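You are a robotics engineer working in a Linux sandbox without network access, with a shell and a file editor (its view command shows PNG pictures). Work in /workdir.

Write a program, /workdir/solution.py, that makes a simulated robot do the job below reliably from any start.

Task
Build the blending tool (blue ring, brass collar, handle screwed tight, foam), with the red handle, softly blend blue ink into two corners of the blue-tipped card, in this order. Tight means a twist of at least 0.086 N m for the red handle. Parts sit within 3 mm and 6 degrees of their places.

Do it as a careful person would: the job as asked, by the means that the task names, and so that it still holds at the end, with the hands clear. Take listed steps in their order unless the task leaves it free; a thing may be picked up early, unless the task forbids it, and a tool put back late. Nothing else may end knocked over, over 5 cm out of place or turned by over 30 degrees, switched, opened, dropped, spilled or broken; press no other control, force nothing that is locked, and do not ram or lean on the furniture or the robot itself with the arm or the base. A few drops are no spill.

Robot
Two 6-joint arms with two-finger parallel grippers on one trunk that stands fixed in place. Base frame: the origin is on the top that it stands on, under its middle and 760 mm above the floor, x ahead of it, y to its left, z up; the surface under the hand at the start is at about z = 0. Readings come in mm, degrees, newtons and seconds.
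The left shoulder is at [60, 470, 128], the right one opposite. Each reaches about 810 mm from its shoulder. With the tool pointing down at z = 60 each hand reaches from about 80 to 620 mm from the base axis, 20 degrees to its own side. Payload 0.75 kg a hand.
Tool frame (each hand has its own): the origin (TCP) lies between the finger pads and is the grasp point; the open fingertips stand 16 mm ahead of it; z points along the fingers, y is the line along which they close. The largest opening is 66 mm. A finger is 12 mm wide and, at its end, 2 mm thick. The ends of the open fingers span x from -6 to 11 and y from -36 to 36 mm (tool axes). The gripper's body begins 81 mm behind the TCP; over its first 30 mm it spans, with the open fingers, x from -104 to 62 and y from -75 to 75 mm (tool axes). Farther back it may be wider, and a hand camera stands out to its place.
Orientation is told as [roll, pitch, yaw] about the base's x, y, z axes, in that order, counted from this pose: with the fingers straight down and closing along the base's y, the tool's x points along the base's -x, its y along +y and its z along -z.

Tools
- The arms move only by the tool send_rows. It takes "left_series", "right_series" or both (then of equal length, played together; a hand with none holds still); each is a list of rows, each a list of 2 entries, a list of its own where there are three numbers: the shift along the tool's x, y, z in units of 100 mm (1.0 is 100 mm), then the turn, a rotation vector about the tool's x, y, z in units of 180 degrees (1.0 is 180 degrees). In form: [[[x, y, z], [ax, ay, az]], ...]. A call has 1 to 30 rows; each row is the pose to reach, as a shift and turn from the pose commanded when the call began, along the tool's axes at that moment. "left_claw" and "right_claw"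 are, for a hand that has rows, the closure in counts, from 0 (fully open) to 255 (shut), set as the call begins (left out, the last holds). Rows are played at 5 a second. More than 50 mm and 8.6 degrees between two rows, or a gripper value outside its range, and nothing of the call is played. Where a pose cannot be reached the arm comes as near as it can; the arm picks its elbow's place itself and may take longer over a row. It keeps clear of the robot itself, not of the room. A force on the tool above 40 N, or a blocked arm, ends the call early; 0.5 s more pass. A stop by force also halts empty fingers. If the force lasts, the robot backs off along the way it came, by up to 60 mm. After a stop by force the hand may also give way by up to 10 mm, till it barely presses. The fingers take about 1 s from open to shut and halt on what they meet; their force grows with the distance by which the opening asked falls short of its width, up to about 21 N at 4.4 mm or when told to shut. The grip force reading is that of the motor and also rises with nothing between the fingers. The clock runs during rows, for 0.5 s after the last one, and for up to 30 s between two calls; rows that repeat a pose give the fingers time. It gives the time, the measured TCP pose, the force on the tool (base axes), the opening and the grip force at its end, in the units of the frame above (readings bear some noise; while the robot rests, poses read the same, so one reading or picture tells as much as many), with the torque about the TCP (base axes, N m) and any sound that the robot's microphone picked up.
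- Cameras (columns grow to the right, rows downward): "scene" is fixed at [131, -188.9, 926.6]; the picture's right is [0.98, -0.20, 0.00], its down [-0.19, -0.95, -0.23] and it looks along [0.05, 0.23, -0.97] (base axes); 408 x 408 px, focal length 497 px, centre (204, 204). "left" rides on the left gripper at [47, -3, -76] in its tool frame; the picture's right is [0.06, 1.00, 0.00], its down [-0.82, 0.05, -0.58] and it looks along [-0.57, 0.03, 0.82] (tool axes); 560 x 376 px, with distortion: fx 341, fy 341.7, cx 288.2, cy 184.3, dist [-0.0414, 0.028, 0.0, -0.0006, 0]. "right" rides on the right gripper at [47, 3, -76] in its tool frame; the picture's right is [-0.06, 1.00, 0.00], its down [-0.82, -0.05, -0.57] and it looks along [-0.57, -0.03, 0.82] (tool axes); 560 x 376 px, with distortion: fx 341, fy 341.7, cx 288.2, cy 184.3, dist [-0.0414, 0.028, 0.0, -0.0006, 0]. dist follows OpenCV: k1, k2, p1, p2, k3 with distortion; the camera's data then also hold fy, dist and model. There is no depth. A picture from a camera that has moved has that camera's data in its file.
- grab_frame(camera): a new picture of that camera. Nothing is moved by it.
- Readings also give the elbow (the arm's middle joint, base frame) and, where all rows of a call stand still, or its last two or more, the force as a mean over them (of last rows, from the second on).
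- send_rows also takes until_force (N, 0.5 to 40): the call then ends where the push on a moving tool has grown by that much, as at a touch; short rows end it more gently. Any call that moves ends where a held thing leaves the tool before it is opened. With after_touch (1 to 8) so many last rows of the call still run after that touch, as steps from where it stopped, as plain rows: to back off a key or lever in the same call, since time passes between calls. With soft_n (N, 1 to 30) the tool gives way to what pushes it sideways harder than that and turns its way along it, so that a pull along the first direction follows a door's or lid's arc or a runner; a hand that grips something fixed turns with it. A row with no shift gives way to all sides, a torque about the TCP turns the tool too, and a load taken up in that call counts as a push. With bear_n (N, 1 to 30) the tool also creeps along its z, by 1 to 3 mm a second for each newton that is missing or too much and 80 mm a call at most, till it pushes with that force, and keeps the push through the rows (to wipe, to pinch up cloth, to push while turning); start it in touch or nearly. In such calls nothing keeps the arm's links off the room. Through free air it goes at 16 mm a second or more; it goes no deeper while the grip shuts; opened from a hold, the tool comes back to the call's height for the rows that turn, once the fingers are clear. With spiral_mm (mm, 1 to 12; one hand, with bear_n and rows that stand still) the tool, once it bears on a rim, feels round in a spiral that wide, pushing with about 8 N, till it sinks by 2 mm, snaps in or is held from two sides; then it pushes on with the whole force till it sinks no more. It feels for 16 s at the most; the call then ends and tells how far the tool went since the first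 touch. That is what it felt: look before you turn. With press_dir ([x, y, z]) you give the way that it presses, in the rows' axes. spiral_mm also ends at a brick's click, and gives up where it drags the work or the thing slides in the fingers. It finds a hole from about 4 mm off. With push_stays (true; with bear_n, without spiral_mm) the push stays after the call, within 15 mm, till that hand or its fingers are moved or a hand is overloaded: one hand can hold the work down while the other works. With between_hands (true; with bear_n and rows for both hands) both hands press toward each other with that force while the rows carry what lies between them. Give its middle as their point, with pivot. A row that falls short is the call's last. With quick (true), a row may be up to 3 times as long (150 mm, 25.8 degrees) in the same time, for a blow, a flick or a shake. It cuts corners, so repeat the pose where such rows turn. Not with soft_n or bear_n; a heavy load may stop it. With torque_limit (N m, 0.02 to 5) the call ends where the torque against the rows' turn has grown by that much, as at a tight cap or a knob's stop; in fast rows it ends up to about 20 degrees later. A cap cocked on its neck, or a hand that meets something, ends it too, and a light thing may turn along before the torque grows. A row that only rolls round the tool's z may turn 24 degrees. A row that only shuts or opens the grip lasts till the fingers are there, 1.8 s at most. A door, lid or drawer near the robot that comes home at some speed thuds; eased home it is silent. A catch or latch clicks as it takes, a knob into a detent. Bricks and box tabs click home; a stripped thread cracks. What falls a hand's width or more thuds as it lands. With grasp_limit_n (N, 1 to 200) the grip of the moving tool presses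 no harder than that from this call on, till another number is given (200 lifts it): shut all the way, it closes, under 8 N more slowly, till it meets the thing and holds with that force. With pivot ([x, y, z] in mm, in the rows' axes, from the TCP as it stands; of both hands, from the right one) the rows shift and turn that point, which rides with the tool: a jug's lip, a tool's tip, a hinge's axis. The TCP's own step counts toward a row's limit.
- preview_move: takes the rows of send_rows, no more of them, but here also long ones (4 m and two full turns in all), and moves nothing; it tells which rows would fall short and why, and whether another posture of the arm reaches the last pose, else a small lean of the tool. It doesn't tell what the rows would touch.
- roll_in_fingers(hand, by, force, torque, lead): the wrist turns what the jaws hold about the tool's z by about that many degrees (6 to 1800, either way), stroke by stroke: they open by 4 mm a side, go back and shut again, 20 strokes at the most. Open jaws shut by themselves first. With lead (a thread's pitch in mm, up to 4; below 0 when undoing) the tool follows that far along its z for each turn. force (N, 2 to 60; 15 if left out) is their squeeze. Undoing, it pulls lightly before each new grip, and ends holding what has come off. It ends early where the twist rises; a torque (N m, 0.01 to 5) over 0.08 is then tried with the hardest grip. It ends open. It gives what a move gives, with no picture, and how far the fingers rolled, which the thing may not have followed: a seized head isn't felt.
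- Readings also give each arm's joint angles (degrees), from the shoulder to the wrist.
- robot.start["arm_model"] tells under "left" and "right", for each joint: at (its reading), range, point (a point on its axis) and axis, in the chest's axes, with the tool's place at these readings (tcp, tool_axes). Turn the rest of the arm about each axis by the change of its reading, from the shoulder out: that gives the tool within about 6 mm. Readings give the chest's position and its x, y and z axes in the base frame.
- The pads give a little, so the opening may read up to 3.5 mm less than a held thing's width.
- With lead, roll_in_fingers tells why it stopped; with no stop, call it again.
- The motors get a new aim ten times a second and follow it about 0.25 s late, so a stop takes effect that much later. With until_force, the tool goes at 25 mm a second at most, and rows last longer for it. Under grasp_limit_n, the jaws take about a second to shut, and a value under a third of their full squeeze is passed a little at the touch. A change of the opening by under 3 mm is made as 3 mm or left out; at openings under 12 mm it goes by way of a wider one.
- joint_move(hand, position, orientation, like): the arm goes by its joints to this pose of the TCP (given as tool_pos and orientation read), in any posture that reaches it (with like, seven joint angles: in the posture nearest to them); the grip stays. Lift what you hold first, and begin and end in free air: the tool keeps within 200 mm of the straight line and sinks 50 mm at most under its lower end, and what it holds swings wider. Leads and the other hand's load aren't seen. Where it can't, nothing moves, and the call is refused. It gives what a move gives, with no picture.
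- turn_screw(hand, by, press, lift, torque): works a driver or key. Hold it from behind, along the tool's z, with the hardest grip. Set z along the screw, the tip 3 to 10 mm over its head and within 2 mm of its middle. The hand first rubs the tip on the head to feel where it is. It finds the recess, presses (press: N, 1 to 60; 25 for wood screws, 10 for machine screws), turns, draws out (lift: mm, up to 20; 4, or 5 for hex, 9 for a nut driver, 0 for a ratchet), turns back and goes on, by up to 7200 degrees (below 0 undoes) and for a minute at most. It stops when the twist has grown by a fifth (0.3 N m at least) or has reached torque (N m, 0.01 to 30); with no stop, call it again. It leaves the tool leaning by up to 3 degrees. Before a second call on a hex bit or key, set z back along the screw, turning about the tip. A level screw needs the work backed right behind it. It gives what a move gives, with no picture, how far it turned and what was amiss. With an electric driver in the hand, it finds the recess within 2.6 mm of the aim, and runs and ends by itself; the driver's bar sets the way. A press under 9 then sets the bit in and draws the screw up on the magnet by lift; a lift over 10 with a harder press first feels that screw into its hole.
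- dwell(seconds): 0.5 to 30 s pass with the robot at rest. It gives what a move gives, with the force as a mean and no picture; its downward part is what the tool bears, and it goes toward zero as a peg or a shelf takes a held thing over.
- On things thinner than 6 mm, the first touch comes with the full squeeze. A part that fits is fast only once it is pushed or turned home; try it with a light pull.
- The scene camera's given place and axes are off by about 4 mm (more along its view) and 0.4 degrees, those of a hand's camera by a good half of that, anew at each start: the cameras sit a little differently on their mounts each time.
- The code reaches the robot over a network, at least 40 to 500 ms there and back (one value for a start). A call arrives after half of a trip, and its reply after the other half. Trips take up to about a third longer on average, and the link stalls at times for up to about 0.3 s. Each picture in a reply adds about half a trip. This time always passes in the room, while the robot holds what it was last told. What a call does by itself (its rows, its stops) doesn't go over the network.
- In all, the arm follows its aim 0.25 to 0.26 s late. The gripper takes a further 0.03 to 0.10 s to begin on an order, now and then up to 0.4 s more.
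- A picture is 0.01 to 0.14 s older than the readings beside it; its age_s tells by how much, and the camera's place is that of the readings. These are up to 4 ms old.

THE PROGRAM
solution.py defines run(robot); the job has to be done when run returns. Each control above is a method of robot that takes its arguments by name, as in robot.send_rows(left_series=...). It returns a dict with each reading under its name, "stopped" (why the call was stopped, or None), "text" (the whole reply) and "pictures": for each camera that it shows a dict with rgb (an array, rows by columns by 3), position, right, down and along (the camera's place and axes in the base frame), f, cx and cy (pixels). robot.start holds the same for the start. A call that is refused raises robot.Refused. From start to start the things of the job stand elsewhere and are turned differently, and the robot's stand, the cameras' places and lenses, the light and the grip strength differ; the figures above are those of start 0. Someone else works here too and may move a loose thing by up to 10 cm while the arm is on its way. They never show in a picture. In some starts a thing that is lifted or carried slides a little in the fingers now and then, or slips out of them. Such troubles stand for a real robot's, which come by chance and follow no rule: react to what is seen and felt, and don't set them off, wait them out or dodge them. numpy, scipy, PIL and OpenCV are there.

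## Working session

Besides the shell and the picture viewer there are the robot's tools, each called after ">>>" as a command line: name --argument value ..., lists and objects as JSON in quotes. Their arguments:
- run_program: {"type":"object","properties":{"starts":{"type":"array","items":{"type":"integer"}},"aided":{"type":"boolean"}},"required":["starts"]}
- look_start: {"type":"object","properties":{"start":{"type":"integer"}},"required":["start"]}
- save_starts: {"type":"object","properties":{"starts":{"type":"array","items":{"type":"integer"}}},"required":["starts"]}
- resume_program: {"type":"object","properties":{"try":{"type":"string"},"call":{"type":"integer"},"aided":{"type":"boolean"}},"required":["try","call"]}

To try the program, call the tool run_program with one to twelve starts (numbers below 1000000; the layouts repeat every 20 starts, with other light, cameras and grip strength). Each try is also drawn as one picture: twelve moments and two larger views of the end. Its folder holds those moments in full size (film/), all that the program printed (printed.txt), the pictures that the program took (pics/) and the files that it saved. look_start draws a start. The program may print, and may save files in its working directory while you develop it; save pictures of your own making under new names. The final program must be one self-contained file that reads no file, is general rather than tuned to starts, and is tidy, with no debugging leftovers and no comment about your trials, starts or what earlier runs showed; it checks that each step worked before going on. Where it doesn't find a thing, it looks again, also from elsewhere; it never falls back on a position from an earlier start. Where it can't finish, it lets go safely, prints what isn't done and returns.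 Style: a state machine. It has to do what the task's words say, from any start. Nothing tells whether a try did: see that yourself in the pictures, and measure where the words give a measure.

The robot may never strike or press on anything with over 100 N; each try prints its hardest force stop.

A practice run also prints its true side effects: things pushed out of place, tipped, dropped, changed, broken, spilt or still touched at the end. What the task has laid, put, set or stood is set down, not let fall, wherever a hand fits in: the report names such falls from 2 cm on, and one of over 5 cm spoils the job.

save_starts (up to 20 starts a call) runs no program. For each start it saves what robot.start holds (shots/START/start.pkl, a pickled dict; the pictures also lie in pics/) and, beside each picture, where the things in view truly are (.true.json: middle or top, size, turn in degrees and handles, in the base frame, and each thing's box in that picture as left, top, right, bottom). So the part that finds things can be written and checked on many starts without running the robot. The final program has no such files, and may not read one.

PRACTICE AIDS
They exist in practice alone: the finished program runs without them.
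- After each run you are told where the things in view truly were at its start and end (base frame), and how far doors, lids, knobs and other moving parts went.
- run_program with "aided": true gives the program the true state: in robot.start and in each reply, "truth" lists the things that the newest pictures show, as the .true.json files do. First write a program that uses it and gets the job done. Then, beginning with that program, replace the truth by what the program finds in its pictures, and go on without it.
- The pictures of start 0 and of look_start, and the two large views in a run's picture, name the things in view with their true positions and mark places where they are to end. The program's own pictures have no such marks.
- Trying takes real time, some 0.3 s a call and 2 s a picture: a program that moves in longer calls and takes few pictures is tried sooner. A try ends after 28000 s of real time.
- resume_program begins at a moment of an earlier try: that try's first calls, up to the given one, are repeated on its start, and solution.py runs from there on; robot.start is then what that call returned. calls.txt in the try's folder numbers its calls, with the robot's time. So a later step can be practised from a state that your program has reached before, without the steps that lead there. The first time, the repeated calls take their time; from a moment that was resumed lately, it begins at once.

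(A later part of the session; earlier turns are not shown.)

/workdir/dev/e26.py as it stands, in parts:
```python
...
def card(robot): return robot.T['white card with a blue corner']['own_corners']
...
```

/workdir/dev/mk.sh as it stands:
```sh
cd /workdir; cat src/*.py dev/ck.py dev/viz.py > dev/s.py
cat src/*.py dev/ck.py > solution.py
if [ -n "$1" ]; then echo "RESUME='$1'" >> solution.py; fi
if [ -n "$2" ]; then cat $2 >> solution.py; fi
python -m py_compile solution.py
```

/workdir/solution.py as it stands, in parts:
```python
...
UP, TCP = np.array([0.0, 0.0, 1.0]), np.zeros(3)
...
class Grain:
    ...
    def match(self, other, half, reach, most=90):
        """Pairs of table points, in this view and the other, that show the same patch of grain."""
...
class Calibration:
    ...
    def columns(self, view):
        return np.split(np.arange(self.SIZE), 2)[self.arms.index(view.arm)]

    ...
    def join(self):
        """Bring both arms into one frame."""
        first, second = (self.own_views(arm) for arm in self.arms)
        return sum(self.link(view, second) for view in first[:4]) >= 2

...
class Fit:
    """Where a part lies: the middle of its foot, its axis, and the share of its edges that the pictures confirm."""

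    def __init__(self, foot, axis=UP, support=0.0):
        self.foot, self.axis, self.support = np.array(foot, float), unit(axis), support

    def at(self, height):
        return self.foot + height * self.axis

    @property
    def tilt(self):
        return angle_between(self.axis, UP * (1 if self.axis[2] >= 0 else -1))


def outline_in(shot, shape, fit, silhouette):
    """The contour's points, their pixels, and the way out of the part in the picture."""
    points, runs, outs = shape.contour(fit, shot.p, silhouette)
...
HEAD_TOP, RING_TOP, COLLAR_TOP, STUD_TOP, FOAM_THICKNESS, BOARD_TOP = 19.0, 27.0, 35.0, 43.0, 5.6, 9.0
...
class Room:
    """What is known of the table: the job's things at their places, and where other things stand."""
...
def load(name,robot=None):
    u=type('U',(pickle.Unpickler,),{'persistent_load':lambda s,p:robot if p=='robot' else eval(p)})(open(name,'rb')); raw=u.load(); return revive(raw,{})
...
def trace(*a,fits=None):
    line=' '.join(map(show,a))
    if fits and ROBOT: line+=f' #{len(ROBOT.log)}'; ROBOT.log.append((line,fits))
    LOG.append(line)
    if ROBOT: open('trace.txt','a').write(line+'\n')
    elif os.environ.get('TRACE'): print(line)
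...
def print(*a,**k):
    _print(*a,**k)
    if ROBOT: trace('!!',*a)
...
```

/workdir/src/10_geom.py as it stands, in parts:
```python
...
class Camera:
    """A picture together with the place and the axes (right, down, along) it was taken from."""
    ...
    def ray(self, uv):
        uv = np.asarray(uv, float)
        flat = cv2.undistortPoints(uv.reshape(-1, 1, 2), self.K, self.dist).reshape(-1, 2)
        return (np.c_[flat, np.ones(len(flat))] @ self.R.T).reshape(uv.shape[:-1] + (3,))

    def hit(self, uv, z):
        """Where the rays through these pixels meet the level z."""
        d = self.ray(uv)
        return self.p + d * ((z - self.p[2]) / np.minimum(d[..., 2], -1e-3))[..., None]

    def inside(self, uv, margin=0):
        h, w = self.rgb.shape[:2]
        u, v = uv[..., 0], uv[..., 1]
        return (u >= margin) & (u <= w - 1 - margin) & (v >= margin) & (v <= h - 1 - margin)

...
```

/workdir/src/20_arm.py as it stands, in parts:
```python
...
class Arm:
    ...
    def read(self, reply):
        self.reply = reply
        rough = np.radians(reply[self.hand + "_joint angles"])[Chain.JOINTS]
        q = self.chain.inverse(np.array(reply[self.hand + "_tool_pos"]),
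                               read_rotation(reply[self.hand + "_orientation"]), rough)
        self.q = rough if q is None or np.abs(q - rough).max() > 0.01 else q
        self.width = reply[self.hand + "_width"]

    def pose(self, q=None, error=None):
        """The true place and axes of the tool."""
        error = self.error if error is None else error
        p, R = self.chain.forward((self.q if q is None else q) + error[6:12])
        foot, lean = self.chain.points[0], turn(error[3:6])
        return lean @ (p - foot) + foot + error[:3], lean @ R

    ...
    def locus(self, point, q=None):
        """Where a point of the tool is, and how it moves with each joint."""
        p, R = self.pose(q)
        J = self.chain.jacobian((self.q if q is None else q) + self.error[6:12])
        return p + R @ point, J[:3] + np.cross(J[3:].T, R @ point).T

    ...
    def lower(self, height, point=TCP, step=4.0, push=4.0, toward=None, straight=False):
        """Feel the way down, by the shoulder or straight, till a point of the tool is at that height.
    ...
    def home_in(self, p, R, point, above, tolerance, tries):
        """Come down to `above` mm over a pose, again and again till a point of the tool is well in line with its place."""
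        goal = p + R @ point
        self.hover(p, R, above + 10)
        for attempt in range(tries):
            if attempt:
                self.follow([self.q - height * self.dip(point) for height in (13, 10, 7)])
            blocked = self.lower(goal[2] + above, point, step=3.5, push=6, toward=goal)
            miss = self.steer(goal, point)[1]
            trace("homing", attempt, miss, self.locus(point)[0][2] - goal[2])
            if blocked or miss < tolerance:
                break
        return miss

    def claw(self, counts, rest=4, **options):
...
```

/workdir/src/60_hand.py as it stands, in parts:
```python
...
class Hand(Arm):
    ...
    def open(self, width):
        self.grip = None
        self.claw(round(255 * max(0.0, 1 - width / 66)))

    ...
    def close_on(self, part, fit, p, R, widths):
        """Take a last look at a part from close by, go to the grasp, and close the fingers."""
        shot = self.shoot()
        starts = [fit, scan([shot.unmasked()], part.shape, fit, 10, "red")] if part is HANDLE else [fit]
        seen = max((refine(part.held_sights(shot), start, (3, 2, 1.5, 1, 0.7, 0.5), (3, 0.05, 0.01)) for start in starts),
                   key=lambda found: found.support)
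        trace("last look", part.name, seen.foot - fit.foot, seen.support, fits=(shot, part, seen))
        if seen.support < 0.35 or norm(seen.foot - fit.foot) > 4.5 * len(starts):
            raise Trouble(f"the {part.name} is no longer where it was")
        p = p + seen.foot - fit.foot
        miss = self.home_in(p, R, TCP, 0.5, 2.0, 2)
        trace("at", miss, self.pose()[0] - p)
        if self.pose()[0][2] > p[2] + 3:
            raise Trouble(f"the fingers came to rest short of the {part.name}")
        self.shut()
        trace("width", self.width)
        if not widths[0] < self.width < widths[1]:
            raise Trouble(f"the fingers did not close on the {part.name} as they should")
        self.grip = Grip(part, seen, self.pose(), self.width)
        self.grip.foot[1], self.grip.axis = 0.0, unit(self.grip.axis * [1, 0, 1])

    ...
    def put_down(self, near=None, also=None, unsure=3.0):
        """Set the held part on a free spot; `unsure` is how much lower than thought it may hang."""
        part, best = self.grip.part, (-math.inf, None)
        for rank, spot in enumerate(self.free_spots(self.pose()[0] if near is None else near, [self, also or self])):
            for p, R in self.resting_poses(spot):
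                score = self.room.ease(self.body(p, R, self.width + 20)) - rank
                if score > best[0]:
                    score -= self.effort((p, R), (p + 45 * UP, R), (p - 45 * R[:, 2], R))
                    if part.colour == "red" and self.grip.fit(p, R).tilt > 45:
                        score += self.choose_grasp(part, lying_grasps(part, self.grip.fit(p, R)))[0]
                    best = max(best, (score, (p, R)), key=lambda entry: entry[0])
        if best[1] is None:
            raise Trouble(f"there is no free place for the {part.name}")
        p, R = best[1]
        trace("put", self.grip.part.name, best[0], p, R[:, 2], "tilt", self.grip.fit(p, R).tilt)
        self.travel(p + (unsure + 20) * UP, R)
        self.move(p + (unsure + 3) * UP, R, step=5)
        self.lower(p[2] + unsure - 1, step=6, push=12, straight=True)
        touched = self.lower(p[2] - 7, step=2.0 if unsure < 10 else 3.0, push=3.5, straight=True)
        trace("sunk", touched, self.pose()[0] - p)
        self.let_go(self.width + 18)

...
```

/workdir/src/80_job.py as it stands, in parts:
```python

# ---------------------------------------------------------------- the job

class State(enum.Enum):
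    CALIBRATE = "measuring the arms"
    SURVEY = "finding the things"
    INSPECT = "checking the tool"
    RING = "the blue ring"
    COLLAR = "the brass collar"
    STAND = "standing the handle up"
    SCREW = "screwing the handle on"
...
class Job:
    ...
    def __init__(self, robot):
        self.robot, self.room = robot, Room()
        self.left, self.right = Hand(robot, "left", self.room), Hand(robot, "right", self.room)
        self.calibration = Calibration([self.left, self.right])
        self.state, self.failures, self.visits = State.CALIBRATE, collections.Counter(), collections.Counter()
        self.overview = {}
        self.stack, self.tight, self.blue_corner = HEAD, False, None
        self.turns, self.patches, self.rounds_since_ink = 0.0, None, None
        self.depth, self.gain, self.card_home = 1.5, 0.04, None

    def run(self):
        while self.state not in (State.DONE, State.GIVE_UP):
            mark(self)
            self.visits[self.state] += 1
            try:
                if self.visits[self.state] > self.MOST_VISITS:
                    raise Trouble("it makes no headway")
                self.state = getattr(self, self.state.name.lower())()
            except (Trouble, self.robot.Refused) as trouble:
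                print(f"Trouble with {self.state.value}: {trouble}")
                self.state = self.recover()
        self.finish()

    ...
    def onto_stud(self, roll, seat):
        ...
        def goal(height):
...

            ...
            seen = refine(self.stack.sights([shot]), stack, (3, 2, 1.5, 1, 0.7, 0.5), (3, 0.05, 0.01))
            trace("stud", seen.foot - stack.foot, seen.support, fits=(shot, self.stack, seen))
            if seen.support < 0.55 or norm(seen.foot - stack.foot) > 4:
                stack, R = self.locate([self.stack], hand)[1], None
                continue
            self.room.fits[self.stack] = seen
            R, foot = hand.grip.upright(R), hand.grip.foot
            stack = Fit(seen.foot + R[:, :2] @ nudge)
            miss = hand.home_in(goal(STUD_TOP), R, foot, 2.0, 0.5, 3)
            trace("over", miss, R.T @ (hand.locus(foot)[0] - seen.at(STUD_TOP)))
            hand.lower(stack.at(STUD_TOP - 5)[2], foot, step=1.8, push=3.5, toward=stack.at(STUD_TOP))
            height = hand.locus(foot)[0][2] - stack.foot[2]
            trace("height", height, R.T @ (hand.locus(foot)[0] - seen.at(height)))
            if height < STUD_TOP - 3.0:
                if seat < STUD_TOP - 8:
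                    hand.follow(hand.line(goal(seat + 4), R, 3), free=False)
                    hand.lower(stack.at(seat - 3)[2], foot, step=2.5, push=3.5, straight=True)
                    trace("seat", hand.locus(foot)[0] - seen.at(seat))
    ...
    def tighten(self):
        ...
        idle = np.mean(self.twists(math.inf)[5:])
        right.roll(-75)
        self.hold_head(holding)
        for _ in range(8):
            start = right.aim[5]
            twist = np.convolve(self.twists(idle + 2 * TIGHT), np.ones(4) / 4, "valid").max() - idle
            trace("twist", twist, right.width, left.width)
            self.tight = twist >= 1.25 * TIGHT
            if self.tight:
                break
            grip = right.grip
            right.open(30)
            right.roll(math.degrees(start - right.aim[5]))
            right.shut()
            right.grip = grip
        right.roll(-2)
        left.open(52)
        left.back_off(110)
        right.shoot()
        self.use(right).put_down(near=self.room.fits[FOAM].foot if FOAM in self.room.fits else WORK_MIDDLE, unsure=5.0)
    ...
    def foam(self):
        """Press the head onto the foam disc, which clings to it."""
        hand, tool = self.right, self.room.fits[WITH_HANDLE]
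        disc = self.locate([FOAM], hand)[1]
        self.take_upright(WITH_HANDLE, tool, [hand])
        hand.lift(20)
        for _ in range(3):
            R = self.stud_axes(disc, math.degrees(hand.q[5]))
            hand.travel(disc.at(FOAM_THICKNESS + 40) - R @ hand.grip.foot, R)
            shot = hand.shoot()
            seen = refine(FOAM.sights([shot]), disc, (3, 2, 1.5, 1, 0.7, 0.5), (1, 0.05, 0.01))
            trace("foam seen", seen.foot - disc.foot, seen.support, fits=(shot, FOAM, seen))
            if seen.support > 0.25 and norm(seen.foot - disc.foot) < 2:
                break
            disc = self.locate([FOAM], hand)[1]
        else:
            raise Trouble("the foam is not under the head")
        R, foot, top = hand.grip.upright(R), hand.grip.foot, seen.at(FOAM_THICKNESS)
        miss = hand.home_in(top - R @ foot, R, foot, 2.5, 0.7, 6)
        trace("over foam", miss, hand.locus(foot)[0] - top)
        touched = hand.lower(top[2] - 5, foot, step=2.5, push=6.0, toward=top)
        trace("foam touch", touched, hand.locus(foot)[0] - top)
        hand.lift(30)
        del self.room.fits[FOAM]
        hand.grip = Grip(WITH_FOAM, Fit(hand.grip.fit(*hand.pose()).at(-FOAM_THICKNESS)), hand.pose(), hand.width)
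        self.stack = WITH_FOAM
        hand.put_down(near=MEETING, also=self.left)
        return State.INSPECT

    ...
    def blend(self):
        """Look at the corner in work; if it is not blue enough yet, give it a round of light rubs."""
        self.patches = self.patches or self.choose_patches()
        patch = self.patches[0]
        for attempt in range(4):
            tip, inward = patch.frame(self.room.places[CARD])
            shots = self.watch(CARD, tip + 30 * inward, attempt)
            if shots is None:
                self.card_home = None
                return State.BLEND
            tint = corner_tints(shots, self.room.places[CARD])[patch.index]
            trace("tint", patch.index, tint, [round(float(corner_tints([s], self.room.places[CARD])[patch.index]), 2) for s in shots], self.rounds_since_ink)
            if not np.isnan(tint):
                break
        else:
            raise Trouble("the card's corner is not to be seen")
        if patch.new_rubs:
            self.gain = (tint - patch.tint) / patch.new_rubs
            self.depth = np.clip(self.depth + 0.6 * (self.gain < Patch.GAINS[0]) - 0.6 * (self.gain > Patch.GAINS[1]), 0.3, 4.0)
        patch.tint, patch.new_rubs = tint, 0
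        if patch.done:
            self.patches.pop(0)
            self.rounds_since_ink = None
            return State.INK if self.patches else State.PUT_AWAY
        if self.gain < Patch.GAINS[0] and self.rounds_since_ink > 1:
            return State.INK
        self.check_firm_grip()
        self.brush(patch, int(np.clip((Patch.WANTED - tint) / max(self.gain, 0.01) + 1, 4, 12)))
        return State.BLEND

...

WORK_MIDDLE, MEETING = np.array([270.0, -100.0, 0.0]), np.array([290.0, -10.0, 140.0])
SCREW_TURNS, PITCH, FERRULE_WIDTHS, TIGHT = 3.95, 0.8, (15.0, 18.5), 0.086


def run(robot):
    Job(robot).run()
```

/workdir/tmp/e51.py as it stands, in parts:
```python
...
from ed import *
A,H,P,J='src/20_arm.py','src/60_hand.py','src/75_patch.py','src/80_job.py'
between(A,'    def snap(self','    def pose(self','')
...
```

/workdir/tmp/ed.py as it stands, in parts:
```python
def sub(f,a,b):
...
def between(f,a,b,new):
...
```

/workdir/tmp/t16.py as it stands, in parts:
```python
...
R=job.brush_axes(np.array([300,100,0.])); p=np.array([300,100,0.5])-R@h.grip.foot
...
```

View /workdir/runs/051_start68/film.png

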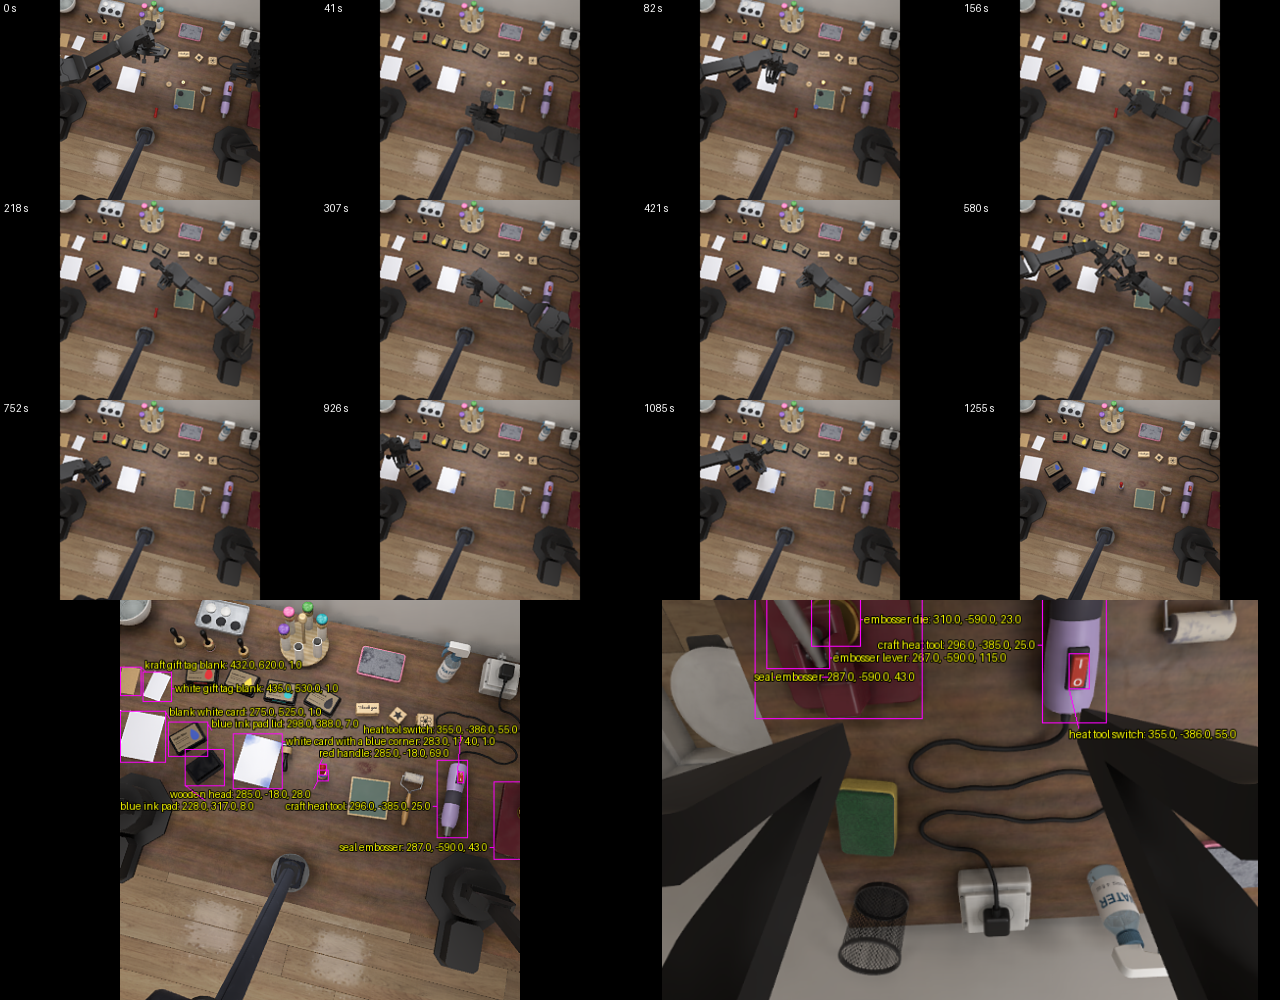

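```bash
cd /workdir && cat tmp/ed.py && python - <<'E'
import sys; sys.path.insert(0,'tmp')
from ed import *
sub('src/20_arm.py','''            if blocked or miss < tolerance:
                break
        return miss
''','''            if blocked or miss < tolerance:
                return
''')
sub('src/60_hand.py','''        miss = self.home_in(p, R, TCP, 0.5, 2.0, 2)
        trace("at", miss, self.pose()[0] - p)''','''        self.home_in(p, R, TCP, 0.5, 2.0, 2)
        trace("at", self.pose()[0] - p)''')
sub('src/60_hand.py','''        touched = self.lower(p[2] - 7, step=2.0 if unsure < 10 else 3.0, push=3.5, straight=True)
        trace("sunk", touched, self.pose()[0] - p)''','''        self.lower(p[2] - 7, step=2.0 if unsure < 10 else 3.0, push=3.5, straight=True)
        trace("sunk", self.pose()[0] - p)''')
sub('src/80_job.py','''            miss = hand.home_in(goal(STUD_TOP), R, foot, 2.0, 0.5, 3)
            trace("over", miss, ''','''            hand.home_in(goal(STUD_TOP), R, foot, 2.0, 0.5, 3)
            trace("over", ''')
sub('src/80_job.py','''        miss = hand.home_in(top - R @ foot, R, foot, 2.5, 0.7, 6)
        trace("over foam", miss, hand.locus(foot)[0] - top)
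        touched = hand.lower(top[2] - 5, foot, step=2.5, push=6.0, toward=top)
        trace("foam touch", touched, hand.locus(foot)[0] - top)
''','''        hand.home_in(top - R @ foot, R, foot, 2.5, 0.7, 6)
        trace("over foam", hand.locus(foot)[0] - top)
        hand.lower(top[2] - 5, foot, step=2.5, push=6.0, toward=top)
        trace("foam touch", hand.locus(foot)[0] - top)
''')
s=open('src/80_job.py').read()
s=s.replace('except (Trouble, self.robot.Refused) as trouble:','except self.faults as trouble:')
s=s.replace('''        self.robot, self.room = robot, Room()
''','''        self.robot, self.room = robot, Room()
        self.faults = Trouble, robot.Refused, LookupError, ValueError, cv2.error
''')
s=s.replace('''
WORK_MIDDLE, MEETING = np.array([270.0, -100.0, 0.0]), np.array([290.0, -10.0, 140.0])
SCREW_TURNS, PITCH, FERRULE_WIDTHS, TIGHT = 3.95, 0.8, (15.0, 18.5), 0.086

''','')
s=s.replace('''# ---------------------------------------------------------------- the job

''','''# ---------------------------------------------------------------- the job

# The middle of the right hand's side of the table, and the place where the two hands meet.
WORK_MIDDLE, MEETING = np.array([270.0, -100.0, 0.0]), np.array([290.0, -10.0, 140.0])
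# The handle's thread (turns, mm a turn), the openings that hold its ferrule, and the twist that counts as tight (N m).
SCREW_TURNS, PITCH, FERRULE_WIDTHS, TIGHT = 3.95, 0.8, (15.0, 18.5), 0.086


''')
s=s.replace('''            if self.tight:
                break
            grip = right.grip''','''            if self.tight:
                print(f"The handle is tight: its twist rose by {twist:.2f} N m.")
                break
            grip = right.grip''')
s=s.replace('''        if patch.done:
            self.patches.pop(0)''','''        if patch.done:
            print(f"A corner is blended, to a tint of {tint:.2f}.")
            self.patches.pop(0)''')
open('src/80_job.py','w').write(s)
E
tail -12 src/80_job.py
cat > dev/final.py <<'E'
# builds the tidy solution.py (no trace/mark lines) and lists unused names
import glob, re, ast, collections, sys
HEAD='''"""Builds the blending tool and blends blue ink into two corners of the blue-tipped card.

The arms are first calibrated on the table's grain, with their hand cameras. The right hand then stacks ring,
collar and handle on the head, tightens the handle while the left hand holds the head, and presses the foam on.
The left hand inks the foam and rubs two blank corners of the card till they are softly blue.

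`Job` is the state machine. It looks at the tool after each step and after any trouble, and goes on from what it sees.
Lengths are in mm in the base frame; `p` is a place and `R` holds axes as columns.
"""
'''
src=''.join(open(f).read() for f in sorted(glob.glob('/workdir/src/*.py')))
lines=[l for l in src.split('\n') if not re.match(r'\s*(trace|mark)\(',l)]
text=HEAD+'\n'.join(lines)
text=re.sub(r'\n*\n(# -{60,})',r'\n\n\n\1',text)
text=re.sub(r'\n{4,}','\n\n\n',text).rstrip()+'\n'
out=sys.argv[1] if len(sys.argv)>1 else '/workdir/solution.py'
open(out,'w').write(text)
tree=ast.parse(text)
loads=collections.Counter(n.id for n in ast.walk(tree) if isinstance(n,ast.Name) and isinstance(n.ctx,ast.Load))
attrs=collections.Counter(n.attr for n in ast.walk(tree) if isinstance(n,ast.Attribute) and isinstance(n.ctx,ast.Load))
for n in ast.walk(tree):
    if isinstance(n,(ast.FunctionDef,ast.ClassDef)) and not(loads[n.name] or attrs[n.name]) and not n.name.startswith('__'): print('unused def',n.name)
    if isinstance(n,(ast.Import,ast.ImportFrom)):
        for a in n.names:
            if not loads[a.asname or a.name]: print('unused import',a.name)
    if isinstance(n,ast.Attribute) and isinstance(n.ctx,ast.Store) and not attrs[n.attr]: print('unused attr',n.attr)
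    if isinstance(n,ast.FunctionDef):
        L={x.id for x in ast.walk(n) if isinstance(x,ast.Name) and isinstance(x.ctx,ast.Load)}
        for x in {x.id for x in ast.walk(n) if isinstance(x,ast.Name) and isinstance(x.ctx,ast.Store)}|{a.arg for a in n.args.args}:
            if x not in L and x not in('_','self'): print('unused local',n.name,x)
for n in tree.body+[m for c in tree.body if isinstance(c,ast.ClassDef) for m in c.body]:
    if isinstance(n,ast.Assign):
        for x in ast.walk(n):
            if isinstance(x,ast.Name) and isinstance(x.ctx,ast.Store) and not(loads[x.id] or attrs[x.id]): print('unused const',x.id)
import builtins
stores={n.id for n in ast.walk(tree) if isinstance(n,ast.Name) and isinstance(n.ctx,ast.Store)}|{n.name for n in ast.walk(tree) if isinstance(n,(ast.FunctionDef,ast.ClassDef,ast.ExceptHandler))}|{n.arg for n in ast.walk(tree) if isinstance(n,ast.arg)}|{a.asname or a.name for n in ast.walk(tree) if isinstance(n,(ast.Import,ast.ImportFrom)) for a in n.names}
print('undefined',[k for k in loads if k not in stores and not hasattr(builtins,k)])
print(len(text.split('\n')),'lines, longest',max(map(len,text.split('\n'))))
E
python dev/final.py tmp/final.py; cat tmp/t16.py | head -40
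```

```text
def sub(f,a,b):
    f='/workdir/'+f; s=open(f).read(); assert s.count(a)==1,(f,a,s.count(a)); open(f,'w').write(s.replace(a,b))
def between(f,a,b,new):
    f='/workdir/'+f; s=open(f).read(); assert s.count(a)==1,(f,a,s.count(a)); i=s.index(a); j=s.index(b,i+1) if b else len(s); open(f,'w').write(s[:i]+new+s[j:])
        for p, distance in zip(spots, distances):
            hand.rub(at_height(p, level), R, Patch.REACH * (1 - distance / 80) * (-1) ** patch.new_rubs, self.depth, onward)
            patch.new_rubs += 1
        hand.lift(25)

    def put_away(self):
        self.left.put_down(near=MEETING)
        return State.INSPECT


def run(robot):
    Job(robot).run()
unused def hit
unused def calibrate
unused def survey
unused def inspect
unused def ring
unused def collar
unused def stand
unused def screw
unused def tighten
unused def foam
unused def hand_over
unused def ink
unused def blend
unused def put_away
undefined []
2174 lines, longest 134
import sys,os; os.environ['TRACE']='1'; sys.path.insert(0,'/workdir/dev')
import s as S
from s import *
from fake import Fake
F=Fake(S,4); n,T,job=load('runs/046_start44/ck453.pkl',F)
h=job.left; F.q['left']=h.aim.copy(); F.w['left']=16.5; h.lag*=0; h.read(F.reply())
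R=job.brush_axes(np.array([300,100,0.])); p=np.array([300,100,0.5])-R@h.grip.foot
h.travel(p+30*UP,R); print(h.home_in(p,R,h.grip.foot,2.5,.7,3))
_s=F.send_rows
def sr(**k):
    c=F.c['left']; p0,R0=c.forward(F.q['left']); q=F.q['left']
    out=[]
    for d,w in k['left_series']:
        q=c.inverse(p0+R0@np.array(d)*100,R0@turn(np.array(w)*np.pi),q); out.append(R.T@(h.locus(h.grip.foot,q)[0]-[300,100,.5]))
    print(np.array(out).round(1).tolist()); return _s(**k)
F.send_rows=sr
h.rub(p,R,6,1.5,2); h.rub(p+[10,5,0],R,-6,1.5,-3)
try: h.touch(p,R,2.5)
except Trouble as t: print(t)
```

```bash
cd /workdir && python - <<'E'
import sys; sys.path.insert(0,'tmp')
from ed import *
between('src/10_geom.py','    def hit(self, uv, z):','    def inside(','')
open('dev/viz.py','a').write('''
def _hit(self, uv, z):
    d = self.ray(uv)
    return self.p + d * ((z - self.p[2]) / np.minimum(d[..., 2], -1e-3))[..., None]
Camera.hit=_hit
''')
E
python dev/final.py tmp/final.py | grep -v 'unused def'; grep -n 'ray(' tmp/final.py
```

```text
undefined []
2169 lines, longest 134
21:UP, TCP = np.array([0.0, 0.0, 1.0]), np.zeros(3)
32:    v = np.asarray(v, float)
42:    return cv2.Rodrigues(np.asarray(w, float))[0]
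51:    u, _, v = np.linalg.svd(np.asarray(M, float))
56:    return np.array([math.cos(math.radians(deg)), math.sin(math.radians(deg)), 0.0])
73:    return np.array([p[0], p[1], z], float)
91:    return nearest_rotation(np.array([picture["right"], picture["down"], picture["along"]]).T)
104:        self.K = np.array([[f, 0, picture["cx"]], [0, picture.get("fy", f), picture["cy"]], [0, 0, 1.0]])
105:        self.dist = np.array(picture.get("dist", np.zeros(5)), float)
108:        X = (np.asarray(points, float) - self.p) @ self.R
118:    def ray(self, uv):
119:        uv = np.asarray(uv, float)
134:    uv = np.asarray(uv, np.float32)
147:        model, chest = start["arm_model"][hand], np.array(start["chest position"])
150:        self.points = np.array(model["point"])[self.JOINTS] + chest
151:        self.axes = np.array([unit(model["axis"][j]) for j in self.JOINTS])
152:        self.tcp = np.array(model["tcp"]) + chest
153:        self.tool = nearest_rotation(np.array(model["tool_axes"]).T)
162:        return R @ self.tcp + t, R @ self.tool, np.array(points), np.array(axes)
173:        q = np.array(q, float)
205:        self.lag = np.array([-self.PLAY, self.PLAY])
213:        q = self.chain.inverse(np.array(reply[self.hand + "_tool_pos"]),
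247:        q = np.array([swing, 0.0, math.radians(90), 0.0, math.radians(90), 0.0])
334:        self.follow(self.line(np.asarray(p, float), R, step, degrees))
430:    return np.array(boxes, float)
447:CELL, GRID_ORIGIN, GRID_SHAPE = 1.5, np.array([20.0, -480.0]), (720, 380)
455:    return np.median(c[brown], 0) if brown.sum() > 50 else np.array([4.5, 0.25, 0.2])
518:            shift = np.array([i + peak_offset(*score[j, i - 1:i + 2]), j + peak_offset(*score[j - 1:j + 2, i])]) - reach
519:            middle = np.array([x, y]) + (offsets * self.bare[near]).sum((1, 2)) / self.bare[near].sum()
521:        return np.array(pairs).reshape(-1, 2, 3)
682:        self.outline, self.rims = np.array(outline, float), rims
744:        radial = np.array([turn(fit.axis * k * math.pi / 6) @ across for k in range(12)])
819:        self.foot, self.axis, self.support = np.array(foot, float), unit(axis), support
864:    prior = 1 / np.array([spread[0], spread[0], spread[1]] + [math.radians(spread[2])] * 3) ** 2
898:    shifts = np.array([(x, y, 0.0) for x in ticks for y in ticks if math.hypot(x, y) <= reach])
1039:        self.half, self.height = np.array(size[:2]) / 2, size[2]
1044:        flat = np.array([(t, side) for t in ticks for side in (-1, 1)] + [(side, t) for t in ticks for side in (-1, 1)])
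1073:                place = Place(self, at_height(GRID_ORIGIN + CELL * np.array(centre), self.top), yaw + 90 * (sides[1] > sides[0]))
1086:        self.axes = np.array([heading(yaw), heading(yaw + 90)])
1089:        return self.centre + np.asarray(local, float) @ self.axes
1104:CORNERS = np.array([(1, 1), (-1, 1), (-1, -1), (1, -1)])
1116:    inset = np.array([(a, b) for a in range(3, 17) for b in range(3, 17) if a + b <= 21])
1117:    middle = np.array([(a, b) for a in range(-66, 67, 4) for b in range(-50, 51, 4)])
1125:    return np.array([max((tint for tint in column if tint == tint), default=np.nan) for column in tints.T])
1177:        return np.array(gaps)
1180:        return np.array([gap_of(on_grid(away, points), points[:, 2] - height).min() for away, height in self.foreign_maps()])
1305:                    path, across = self.route(np.asarray(p, float), R, height, detour)
1344:        course = reach * np.array([0, 0.7, 1, 0.7, 0, -0.7, -1, -0.7, 0]) + np.linspace(0, onward, 9)
1468:                spot = np.array([x, y, 0.0])
1586:WORK_MIDDLE, MEETING = np.array([270.0, -100.0, 0.0]), np.array([290.0, -10.0, 140.0])
1702:            hand.travel(hand.within_reach(np.array([x, y, 220.0]), tool_pose(yaw, -10)), tool_pose(yaw, -10))
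1781:                hand.move(hand.view_pose(np.array([270, (60 + shift) * hand.side, 0]), R, distance, 22), R)
1838:            holder = self.pick(part, fit, disc_grasps(part, fit), 14.0, 2 * part.shape.radius + np.array([-4, 1]))
```

```bash
cd /workdir && python - <<'E'
import sys; sys.path.insert(0,'tmp')
from ed import *
between('src/10_geom.py','    def ray(self, uv):','    def inside(','')
open('dev/viz.py','a').write('''
def _ray(self, uv):
    uv = np.asarray(uv, float)
    flat = cv2.undistortPoints(uv.reshape(-1, 1, 2), self.K, self.dist).reshape(-1, 2)
    return (np.c_[flat, np.ones(len(flat))] @ self.R.T).reshape(uv.shape[:-1] + (3,))
Camera.ray=_ray
''')
E
python dev/final.py tmp/final.py | tr '\n' ';'; grep -c '\.ray(' tmp/final.py; sh dev/mk.sh && python tmp/t16.py | tail -3 | cut -c1-200; tail -3 solution.py | cut -c1-100
```

```text
unused def calibrate;unused def survey;unused def inspect;unused def ring;unused def collar;unused def stand;unused def screw;unused def tighten;unused def foam;unused def hand_over;unused def ink;unused def blend;unused def put_away;undefined [];2164 lines, longest 134;0
[[2.3, 0.0, 7.4], [2.3, 0.0, 7.4]]
[[2.6, 0.0, 8.5], [2.6, 0.0, 8.5]]
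the tool with the foam meets nothing
        job.run(); trace('== end call',robot.n)
    except Abort: trace('ABORT')
    finally: dump('log.pkl',robot.log); pickle.dump(MOVES,open('moves.pkl','wb'))
```

>>> run_program --starts '[70,75,77,73]' --aided true

```text
start 70: the program crashed; ended at 124 s after 53 calls; force stops 0; side effects: none; picture: runs/052_start70/film.png
truly, at the start (base frame, mm): wooden head middle [346.0, -194.0, 22.0], turned -132.0 degrees; blue ring middle [327.0, -52.0, 4.0], turned 10.0 degrees; brass collar middle [183.0, -63.0, 4.0], turned 97.0 degrees; fresh foam disc middle [278.0, -124.0, 12.0], turned -90.0 degrees; red handle middle [327.0, -125.0, 14.0], turned 55.0 degrees; white card with a blue corner middle [289.0, 177.0, 1.0], its own corners [[220.0, 231.0, 0.0], [219.0, 123.0, 0.0], [359.0, 122.0, 0.0], [359.0, 230.0, 0.0]], 100% lying open; blending tool for blue ink middle [303.0, 94.0, 13.0], turned -84.0 degrees; blue foam pad middle [342.0, 99.0, 19.0], turned -84.0 degrees; blending parts board middle [252.0, -150.0, 9.0], turned 90.0 degrees; heat tool switch middle [355.0, -386.0, 55.0], turned to -12.0 degrees (shut -12.0, open 12.0); black ink pad lid middle [504.0, 35.0, 12.0], turned -106.0 degrees; black ink pad middle [504.0, 35.0, 8.0], turned -106.0 degrees; embosser lever middle [267.0, -590.0, 115.0], turned to -0.0 degrees (shut 0.0, open 33.0); craft heat tool middle [296.0, -385.0, 25.0], turned -90.0 degrees; rubber stamp middle [505.0, -100.0, 12.0], turned -76.0 degrees; teal ink pad lid middle [500.0, 160.0, 12.0], turned -87.0 degrees
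truly, at the end (base frame, mm): wooden head middle [346.0, -194.0, 22.0], turned -132.0 degrees; blue ring middle [327.0, -52.0, 4.0], turned 10.0 degrees; brass collar middle [183.0, -63.0, 4.0], turned 97.0 degrees; fresh foam disc middle [278.0, -124.0, 12.0], turned -90.0 degrees; red handle middle [327.0, -125.0, 14.0], turned 55.0 degrees; white card with a blue corner middle [289.0, 177.0, 1.0], its own corners [[220.0, 231.0, 0.0], [219.0, 123.0, 0.0], [359.0, 122.0, 0.0], [359.0, 230.0, 0.0]], 100% lying open; embosser lever middle [267.0, -590.0, 115.0], turned to -0.0 degrees (shut 0.0, open 33.0); blue ink pad lid middle [318.0, 352.0, 7.0], turned -61.0 degrees; blue ink pad middle [231.0, 305.0, 8.0], turned -56.0 degrees; heat tool switch middle [355.0, -386.0, 55.0], turned to -12.0 degrees (shut -12.0, open 12.0); craft heat tool middle [296.0, -385.0, 25.0], turned -90.0 degrees; embosser die middle [310.0, -590.0, 23.0], slid to -0.0 (shut 0.0, open 8.0); seal embosser middle [287.0, -590.0, 43.0], turned -90.0 degrees; red ink pad lid middle [500.0, 405.0, 12.0], turned -79.0 degrees; red ink pad middle [500.0, 405.0, 8.0], turned -79.0 degrees; yellow ink pad lid middle [504.0, 282.0, 12.0], turned -97.0 degrees
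truly, parts that move: heat tool switch turns from -12 (shut) to 12 (open) degrees: -12 at the start, -12 to -12 on the way, -12 at the end; embosser lever turns from 0 (shut) to 33 (open) degrees: -0 at the start, -0 to -0 on the way, -0 at the end; rubber roller turns from 0 (shut) to 360 (open) degrees: 1.8 at the start, 1.8 to 1.8 on the way, 1.8 at the end; embosser die slides from 0 (shut) to 8 (open) mm: -0 at the start, -0 to -0 on the way, -0 at the end
Traceback (most recent call last):
  File "solution.py", line 2269, in run
    job.run(); trace('== end call',robot.n)
    ~~~~~~~^^
  File "solution.py", line 1631, in run
    mark(self)
    ~~~~^^^^^^
  File "solution.py", line 2246, in mark
    if job.state not in(State.CALIBRATE,State.SURVEY): dump(f'ck{r.n}.pkl',(r.n,r.T,job))
                                                       ~~~~^^^^^^^^^^^^^^^^^^^^^^^^^^^^^^
  File "solution.py", line 2230, in dump
    def dump(name,o): Pk(open(name,'wb')).dump(o)
                      ~~~~~~~~~~~~~~~~~~~~~~~~^^^
_pickle.PicklingError: Can't pickle <class '<run_path>.Trouble'>: import of module '<run_path>' failed

start 75: the program crashed; ended at 113 s after 53 calls; force stops 0; side effects: none; picture: runs/052_start75/film.png
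truly, at the start (base frame, mm): wooden head middle [329.0, -57.0, 22.0], turned -19.0 degrees; blue ring middle [170.0, -150.0, 11.0], turned -133.0 degrees; brass collar middle [332.0, -156.0, 4.0], turned 90.0 degrees; fresh foam disc middle [226.0, -71.0, 12.0], turned -63.0 degrees; red handle middle [349.0, -200.0, 9.0], turned -86.0 degrees; white card with a blue corner middle [289.0, 177.0, 1.0], its own corners [[220.0, 231.0, 0.0], [219.0, 123.0, 0.0], [359.0, 122.0, 0.0], [359.0, 230.0, 0.0]], 100% lying open; heat tool switch middle [355.0, -386.0, 55.0], turned to -12.0 degrees (shut -12.0, open 12.0); embosser lever middle [268.0, -590.0, 115.0], turned to -0.0 degrees (shut 0.0, open 33.0); craft heat tool middle [296.0, -385.0, 25.0], turned -90.0 degrees; white gift tag blank middle [435.0, 530.0, 1.0], its own corners [[396.0, 561.0, 0.0], [390.0, 508.0, 0.0], [474.0, 499.0, 0.0], [480.0, 552.0, 0.0]], 100% lying open; red ink pad lid middle [500.0, 405.0, 12.0], turned -79.0 degrees; red ink pad middle [500.0, 405.0, 8.0], turned -79.0 degrees; rubber roller middle [335.0, -270.0, 16.0], turned to 1.8 degrees (shut 0.0, open 360.0); embosser die middle [310.0, -590.0, 23.0], slid to -0.0 (shut 0.0, open 8.0); blue ink pad lid middle [270.0, 384.0, 7.0], turned -39.0 degrees; seal embosser middle [287.0, -590.0, 43.0], turned -90.0 degrees
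truly, at the end (base frame, mm): wooden head middle [329.0, -57.0, 22.0], turned -19.0 degrees; blue ring middle [170.0, -150.0, 11.0], turned -133.0 degrees; brass collar middle [332.0, -156.0, 4.0], turned 90.0 degrees; fresh foam disc middle [226.0, -71.0, 12.0], turned -63.0 degrees; red handle middle [349.0, -200.0, 9.0], turned -86.0 degrees; white card with a blue corner middle [289.0, 177.0, 1.0], its own corners [[220.0, 231.0, 0.0], [219.0, 123.0, 0.0], [359.0, 122.0, 0.0], [359.0, 230.0, 0.0]], 100% lying open; embosser lever middle [268.0, -590.0, 115.0], turned to -0.0 degrees (shut 0.0, open 33.0); blue ink pad lid middle [270.0, 384.0, 7.0], turned -39.0 degrees; blue ink pad middle [207.0, 306.0, 8.0], turned -34.0 degrees; heat tool switch middle [355.0, -386.0, 55.0], turned to -12.0 degrees (shut -12.0, open 12.0); craft heat tool middle [296.0, -385.0, 25.0], turned -90.0 degrees; embosser die middle [310.0, -590.0, 23.0], slid to -0.0 (shut 0.0, open 8.0); seal embosser middle [287.0, -590.0, 43.0], turned -90.0 degrees; red ink pad lid middle [500.0, 405.0, 12.0], turned -79.0 degrees; red ink pad middle [500.0, 405.0, 8.0], turned -79.0 degrees; yellow ink pad lid middle [504.0, 282.0, 12.0], turned -97.0 degrees
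truly, parts that move: heat tool switch turns from -12 (shut) to 12 (open) degrees: -12 at the start, -12 to -12 on the way, -12 at the end; embosser lever turns from 0 (shut) to 33 (open) degrees: -0 at the start, -0 to -0 on the way, -0 at the end; rubber roller turns from 0 (shut) to 360 (open) degrees: 1.8 at the start, 1.8 to 1.8 on the way, 1.8 at the end; embosser die slides from 0 (shut) to 8 (open) mm: -0 at the start, -0 to -0 on the way, -0 at the end
Traceback (most recent call last):
  File "solution.py", line 2269, in run
    job.run(); trace('== end call',robot.n)
    ~~~~~~~^^
  File "solution.py", line 1631, in run
    mark(self)
    ~~~~^^^^^^
  File "solution.py", line 2246, in mark
    if job.state not in(State.CALIBRATE,State.SURVEY): dump(f'ck{r.n}.pkl',(r.n,r.T,job))
                                                       ~~~~^^^^^^^^^^^^^^^^^^^^^^^^^^^^^^
  File "solution.py", line 2230, in dump
    def dump(name,o): Pk(open(name,'wb')).dump(o)
                      ~~~~~~~~~~~~~~~~~~~~~~~~^^^
_pickle.PicklingError: Can't pickle <class '<run_path>.Trouble'>: import of module '<run_path>' failed

start 77: the program crashed; ended at 131 s after 53 calls; force stops 0; side effects: none; picture: runs/052_start77/film.png
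truly, at the start (base frame, mm): wooden head middle [235.0, -60.0, 22.0], turned 86.0 degrees; blue ring middle [319.0, -74.0, 4.0], turned 119.0 degrees; brass collar middle [294.0, -215.0, 9.0], turned 98.0 degrees; fresh foam disc middle [258.0, -135.0, 12.0], turned -91.0 degrees; red handle middle [349.0, -167.0, 9.0], turned 44.0 degrees; white card with a blue corner middle [289.0, 177.0, 1.0], its own corners [[220.0, 231.0, 0.0], [219.0, 123.0, 0.0], [359.0, 122.0, 0.0], [359.0, 230.0, 0.0]], 100% lying open; heat tool switch middle [355.0, -386.0, 55.0], turned to -12.0 degrees (shut -12.0, open 12.0); craft heat tool middle [296.0, -385.0, 25.0], turned -90.0 degrees; embosser lever middle [267.0, -590.0, 115.0], turned to -0.0 degrees (shut 0.0, open 33.0); blue ink pad lid middle [378.0, 378.0, 7.0], turned -64.0 degrees; white gift tag blank middle [435.0, 530.0, 1.0], its own corners [[396.0, 561.0, 0.0], [390.0, 508.0, 0.0], [475.0, 499.0, 0.0], [480.0, 552.0, 0.0]], 100% lying open; rubber roller middle [335.0, -270.0, 16.0], turned to 1.8 degrees (shut 0.0, open 360.0); red ink pad lid middle [500.0, 405.0, 12.0], turned -79.0 degrees; red ink pad middle [500.0, 405.0, 8.0], turned -79.0 degrees; ink roller middle [267.0, -270.0, 7.0], turned -90.0 degrees; kraft gift tag blank middle [432.0, 620.0, 1.0], its own corners [[387.0, 643.0, 0.0], [392.0, 589.0, 0.0], [477.0, 597.0, 0.0], [472.0, 650.0, 0.0]], 100% lying open
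truly, at the end (base frame, mm): wooden head middle [235.0, -60.0, 22.0], turned 86.0 degrees; blue ring middle [319.0, -74.0, 4.0], turned 119.0 degrees; brass collar middle [294.0, -215.0, 9.0], turned 98.0 degrees; fresh foam disc middle [258.0, -135.0, 12.0], turned -91.0 degrees; red handle middle [349.0, -167.0, 9.0], turned 44.0 degrees; white card with a blue corner middle [289.0, 177.0, 1.0], its own corners [[220.0, 231.0, 0.0], [219.0, 123.0, 0.0], [359.0, 122.0, 0.0], [359.0, 230.0, 0.0]], 100% lying open; embosser lever middle [267.0, -590.0, 115.0], turned to -0.0 degrees (shut 0.0, open 33.0); blue ink pad middle [289.0, 335.0, 8.0], turned -59.0 degrees; blue ink pad lid middle [378.0, 378.0, 7.0], turned -64.0 degrees; heat tool switch middle [355.0, -386.0, 55.0], turned to -12.0 degrees (shut -12.0, open 12.0); craft heat tool middle [296.0, -385.0, 25.0], turned -90.0 degrees; embosser die middle [310.0, -590.0, 23.0], slid to -0.0 (shut 0.0, open 8.0); seal embosser middle [287.0, -590.0, 43.0], turned -90.0 degrees; red ink pad lid middle [500.0, 405.0, 12.0], turned -79.0 degrees; red ink pad middle [500.0, 405.0, 8.0], turned -79.0 degrees; yellow ink pad lid middle [504.0, 282.0, 12.0], turned -97.0 degrees
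truly, parts that move: heat tool switch turns from -12 (shut) to 12 (open) degrees: -12 at the start, -12 to -12 on the way, -12 at the end; embosser lever turns from 0 (shut) to 33 (open) degrees: -0 at the start, -0 to -0 on the way, -0 at the end; rubber roller turns from 0 (shut) to 360 (open) degrees: 1.8 at the start, 1.8 to 1.8 on the way, 1.8 at the end; embosser die slides from 0 (shut) to 8 (open) mm: -0 at the start, -0 to -0 on the way, -0 at the end
Traceback (most recent call last):
  File "solution.py", line 2269, in run
    job.run(); trace('== end call',robot.n)
    ~~~~~~~^^
  File "solution.py", line 1631, in run
    mark(self)
    ~~~~^^^^^^
  File "solution.py", line 2246, in mark
    if job.state not in(State.CALIBRATE,State.SURVEY): dump(f'ck{r.n}.pkl',(r.n,r.T,job))
                                                       ~~~~^^^^^^^^^^^^^^^^^^^^^^^^^^^^^^
  File "solution.py", line 2230, in dump
    def dump(name,o): Pk(open(name,'wb')).dump(o)
                      ~~~~~~~~~~~~~~~~~~~~~~~~^^^
_pickle.PicklingError: Can't pickle <class '<run_path>.Trouble'>: import of module '<run_path>' failed

start 73: the program crashed; ended at 115 s after 53 calls; force stops 0; side effects: none; picture: runs/052_start73/film.png
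truly, at the start (base frame, mm): wooden head middle [258.0, 2.0, 22.0], turned 91.0 degrees; blue ring middle [225.0, -130.0, 13.0], turned 61.0 degrees; brass collar middle [305.0, 0.0, 4.0], turned 25.0 degrees; fresh foam disc middle [218.0, -65.0, 12.0], turned -84.0 degrees; red handle middle [288.0, -83.0, 9.0], turned 3.0 degrees; white card with a blue corner middle [289.0, 227.0, 1.0], its own corners [[220.0, 281.0, 0.0], [219.0, 173.0, 0.0], [359.0, 172.0, 0.0], [359.0, 280.0, 0.0]], 100% lying open; blue foam pad middle [342.0, 149.0, 19.0], turned -84.0 degrees; blending tool for blue ink middle [303.0, 144.0, 13.0], turned -84.0 degrees; black ink pad lid middle [504.0, 85.0, 12.0], turned -106.0 degrees; black ink pad middle [504.0, 85.0, 8.0], turned -106.0 degrees; rubber stamp middle [505.0, -50.0, 12.0], turned -76.0 degrees; heat tool switch middle [355.0, -336.0, 55.0], turned to -12.0 degrees (shut -12.0, open 12.0); rubber roller middle [335.0, -220.0, 16.0], turned to 1.8 degrees (shut 0.0, open 360.0); ink roller middle [267.0, -220.0, 7.0], turned -90.0 degrees; teal ink pad lid middle [500.0, 210.0, 12.0], turned -87.0 degrees; blending parts board middle [195.0, -93.0, 9.0], turned 96.0 degrees
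truly, at the end (base frame, mm): wooden head middle [258.0, 2.0, 22.0], turned 91.0 degrees; blue ring middle [225.0, -130.0, 13.0], turned 61.0 degrees; brass collar middle [305.0, 0.0, 4.0], turned 25.0 degrees; fresh foam disc middle [218.0, -65.0, 12.0], turned -84.0 degrees; red handle middle [288.0, -83.0, 9.0], turned 3.0 degrees; white card with a blue corner middle [289.0, 227.0, 1.0], its own corners [[220.0, 281.0, 0.0], [219.0, 173.0, 0.0], [359.0, 172.0, 0.0], [359.0, 280.0, 0.0]], 100% lying open; embosser lever middle [267.0, -540.0, 115.0], turned to -0.0 degrees (shut 0.0, open 33.0); blue ink pad lid middle [311.0, 425.0, 7.0], turned -68.0 degrees; blue ink pad middle [219.0, 388.0, 8.0], turned -63.0 degrees; embosser die middle [310.0, -540.0, 23.0], slid to -0.0 (shut 0.0, open 8.0); seal embosser middle [287.0, -540.0, 43.0], turned -90.0 degrees; heat tool switch middle [355.0, -336.0, 55.0], turned to -12.0 degrees (shut -12.0, open 12.0); craft heat tool middle [296.0, -335.0, 25.0], turned -90.0 degrees; red ink pad lid middle [500.0, 455.0, 12.0], turned -79.0 degrees; red ink pad middle [500.0, 455.0, 8.0], turned -79.0 degrees; yellow ink pad lid middle [504.0, 332.0, 12.0], turned -97.0 degrees
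truly, parts that move: heat tool switch turns from -12 (shut) to 12 (open) degrees: -12 at the start, -12 to -12 on the way, -12 at the end; rubber roller turns from 0 (shut) to 360 (open) degrees: 1.8 at the start, 1.8 to 1.8 on the way, 1.8 at the end; embosser lever turns from 0 (shut) to 33 (open) degrees: -0 at the start, -0 to -0 on the way, -0 at the end; embosser die slides from 0 (shut) to 8 (open) mm: -0 at the start, -0 to -0 on the way, -0 at the end
Traceback (most recent call last):
  File "solution.py", line 2269, in run
    job.run(); trace('== end call',robot.n)
    ~~~~~~~^^
  File "solution.py", line 1631, in run
    mark(self)
    ~~~~^^^^^^
  File "solution.py", line 2246, in mark
    if job.state not in(State.CALIBRATE,State.SURVEY): dump(f'ck{r.n}.pkl',(r.n,r.T,job))
                                                       ~~~~^^^^^^^^^^^^^^^^^^^^^^^^^^^^^^
  File "solution.py", line 2230, in dump
    def dump(name,o): Pk(open(name,'wb')).dump(o)
                      ~~~~~~~~~~~~~~~~~~~~~~~~^^^
_pickle.PicklingError: Can't pickle <class '<run_path>.Trouble'>: import of module '<run_path>' failed
```

```bash
cd /workdir && python - <<'E'
import sys; sys.path.insert(0,'tmp')
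from ed import *
sub('src/80_job.py','''        self.faults = Trouble, robot.Refused, LookupError, ValueError, cv2.error
''','')
sub('src/80_job.py','''    def run(self):
        while self.state''','''    @property
    def faults(self):
        """The errors after which the hands are emptied and the job goes on."""
        return Trouble, self.robot.Refused, LookupError, ValueError, cv2.error

    def run(self):
        while self.state''')
E
sh dev/mk.sh && python - <<'E'
import runpy,sys,pickle
g=runpy.run_path('/workdir/solution.py')
class R:
    start=pickle.load(open('/workdir/shots/4/start.pkl','rb')); Refused=KeyError
r=g['Rec'](R()); job=g['Job'](r); g['dump']('/workdir/tmp/ck.pkl',(0,{},job)); print('ok',job.faults)
E
```

```text
ok (<class '<run_path>.Trouble'>, <class 'KeyError'>, <class 'LookupError'>, <class 'ValueError'>, <class 'cv2.error'>)
```

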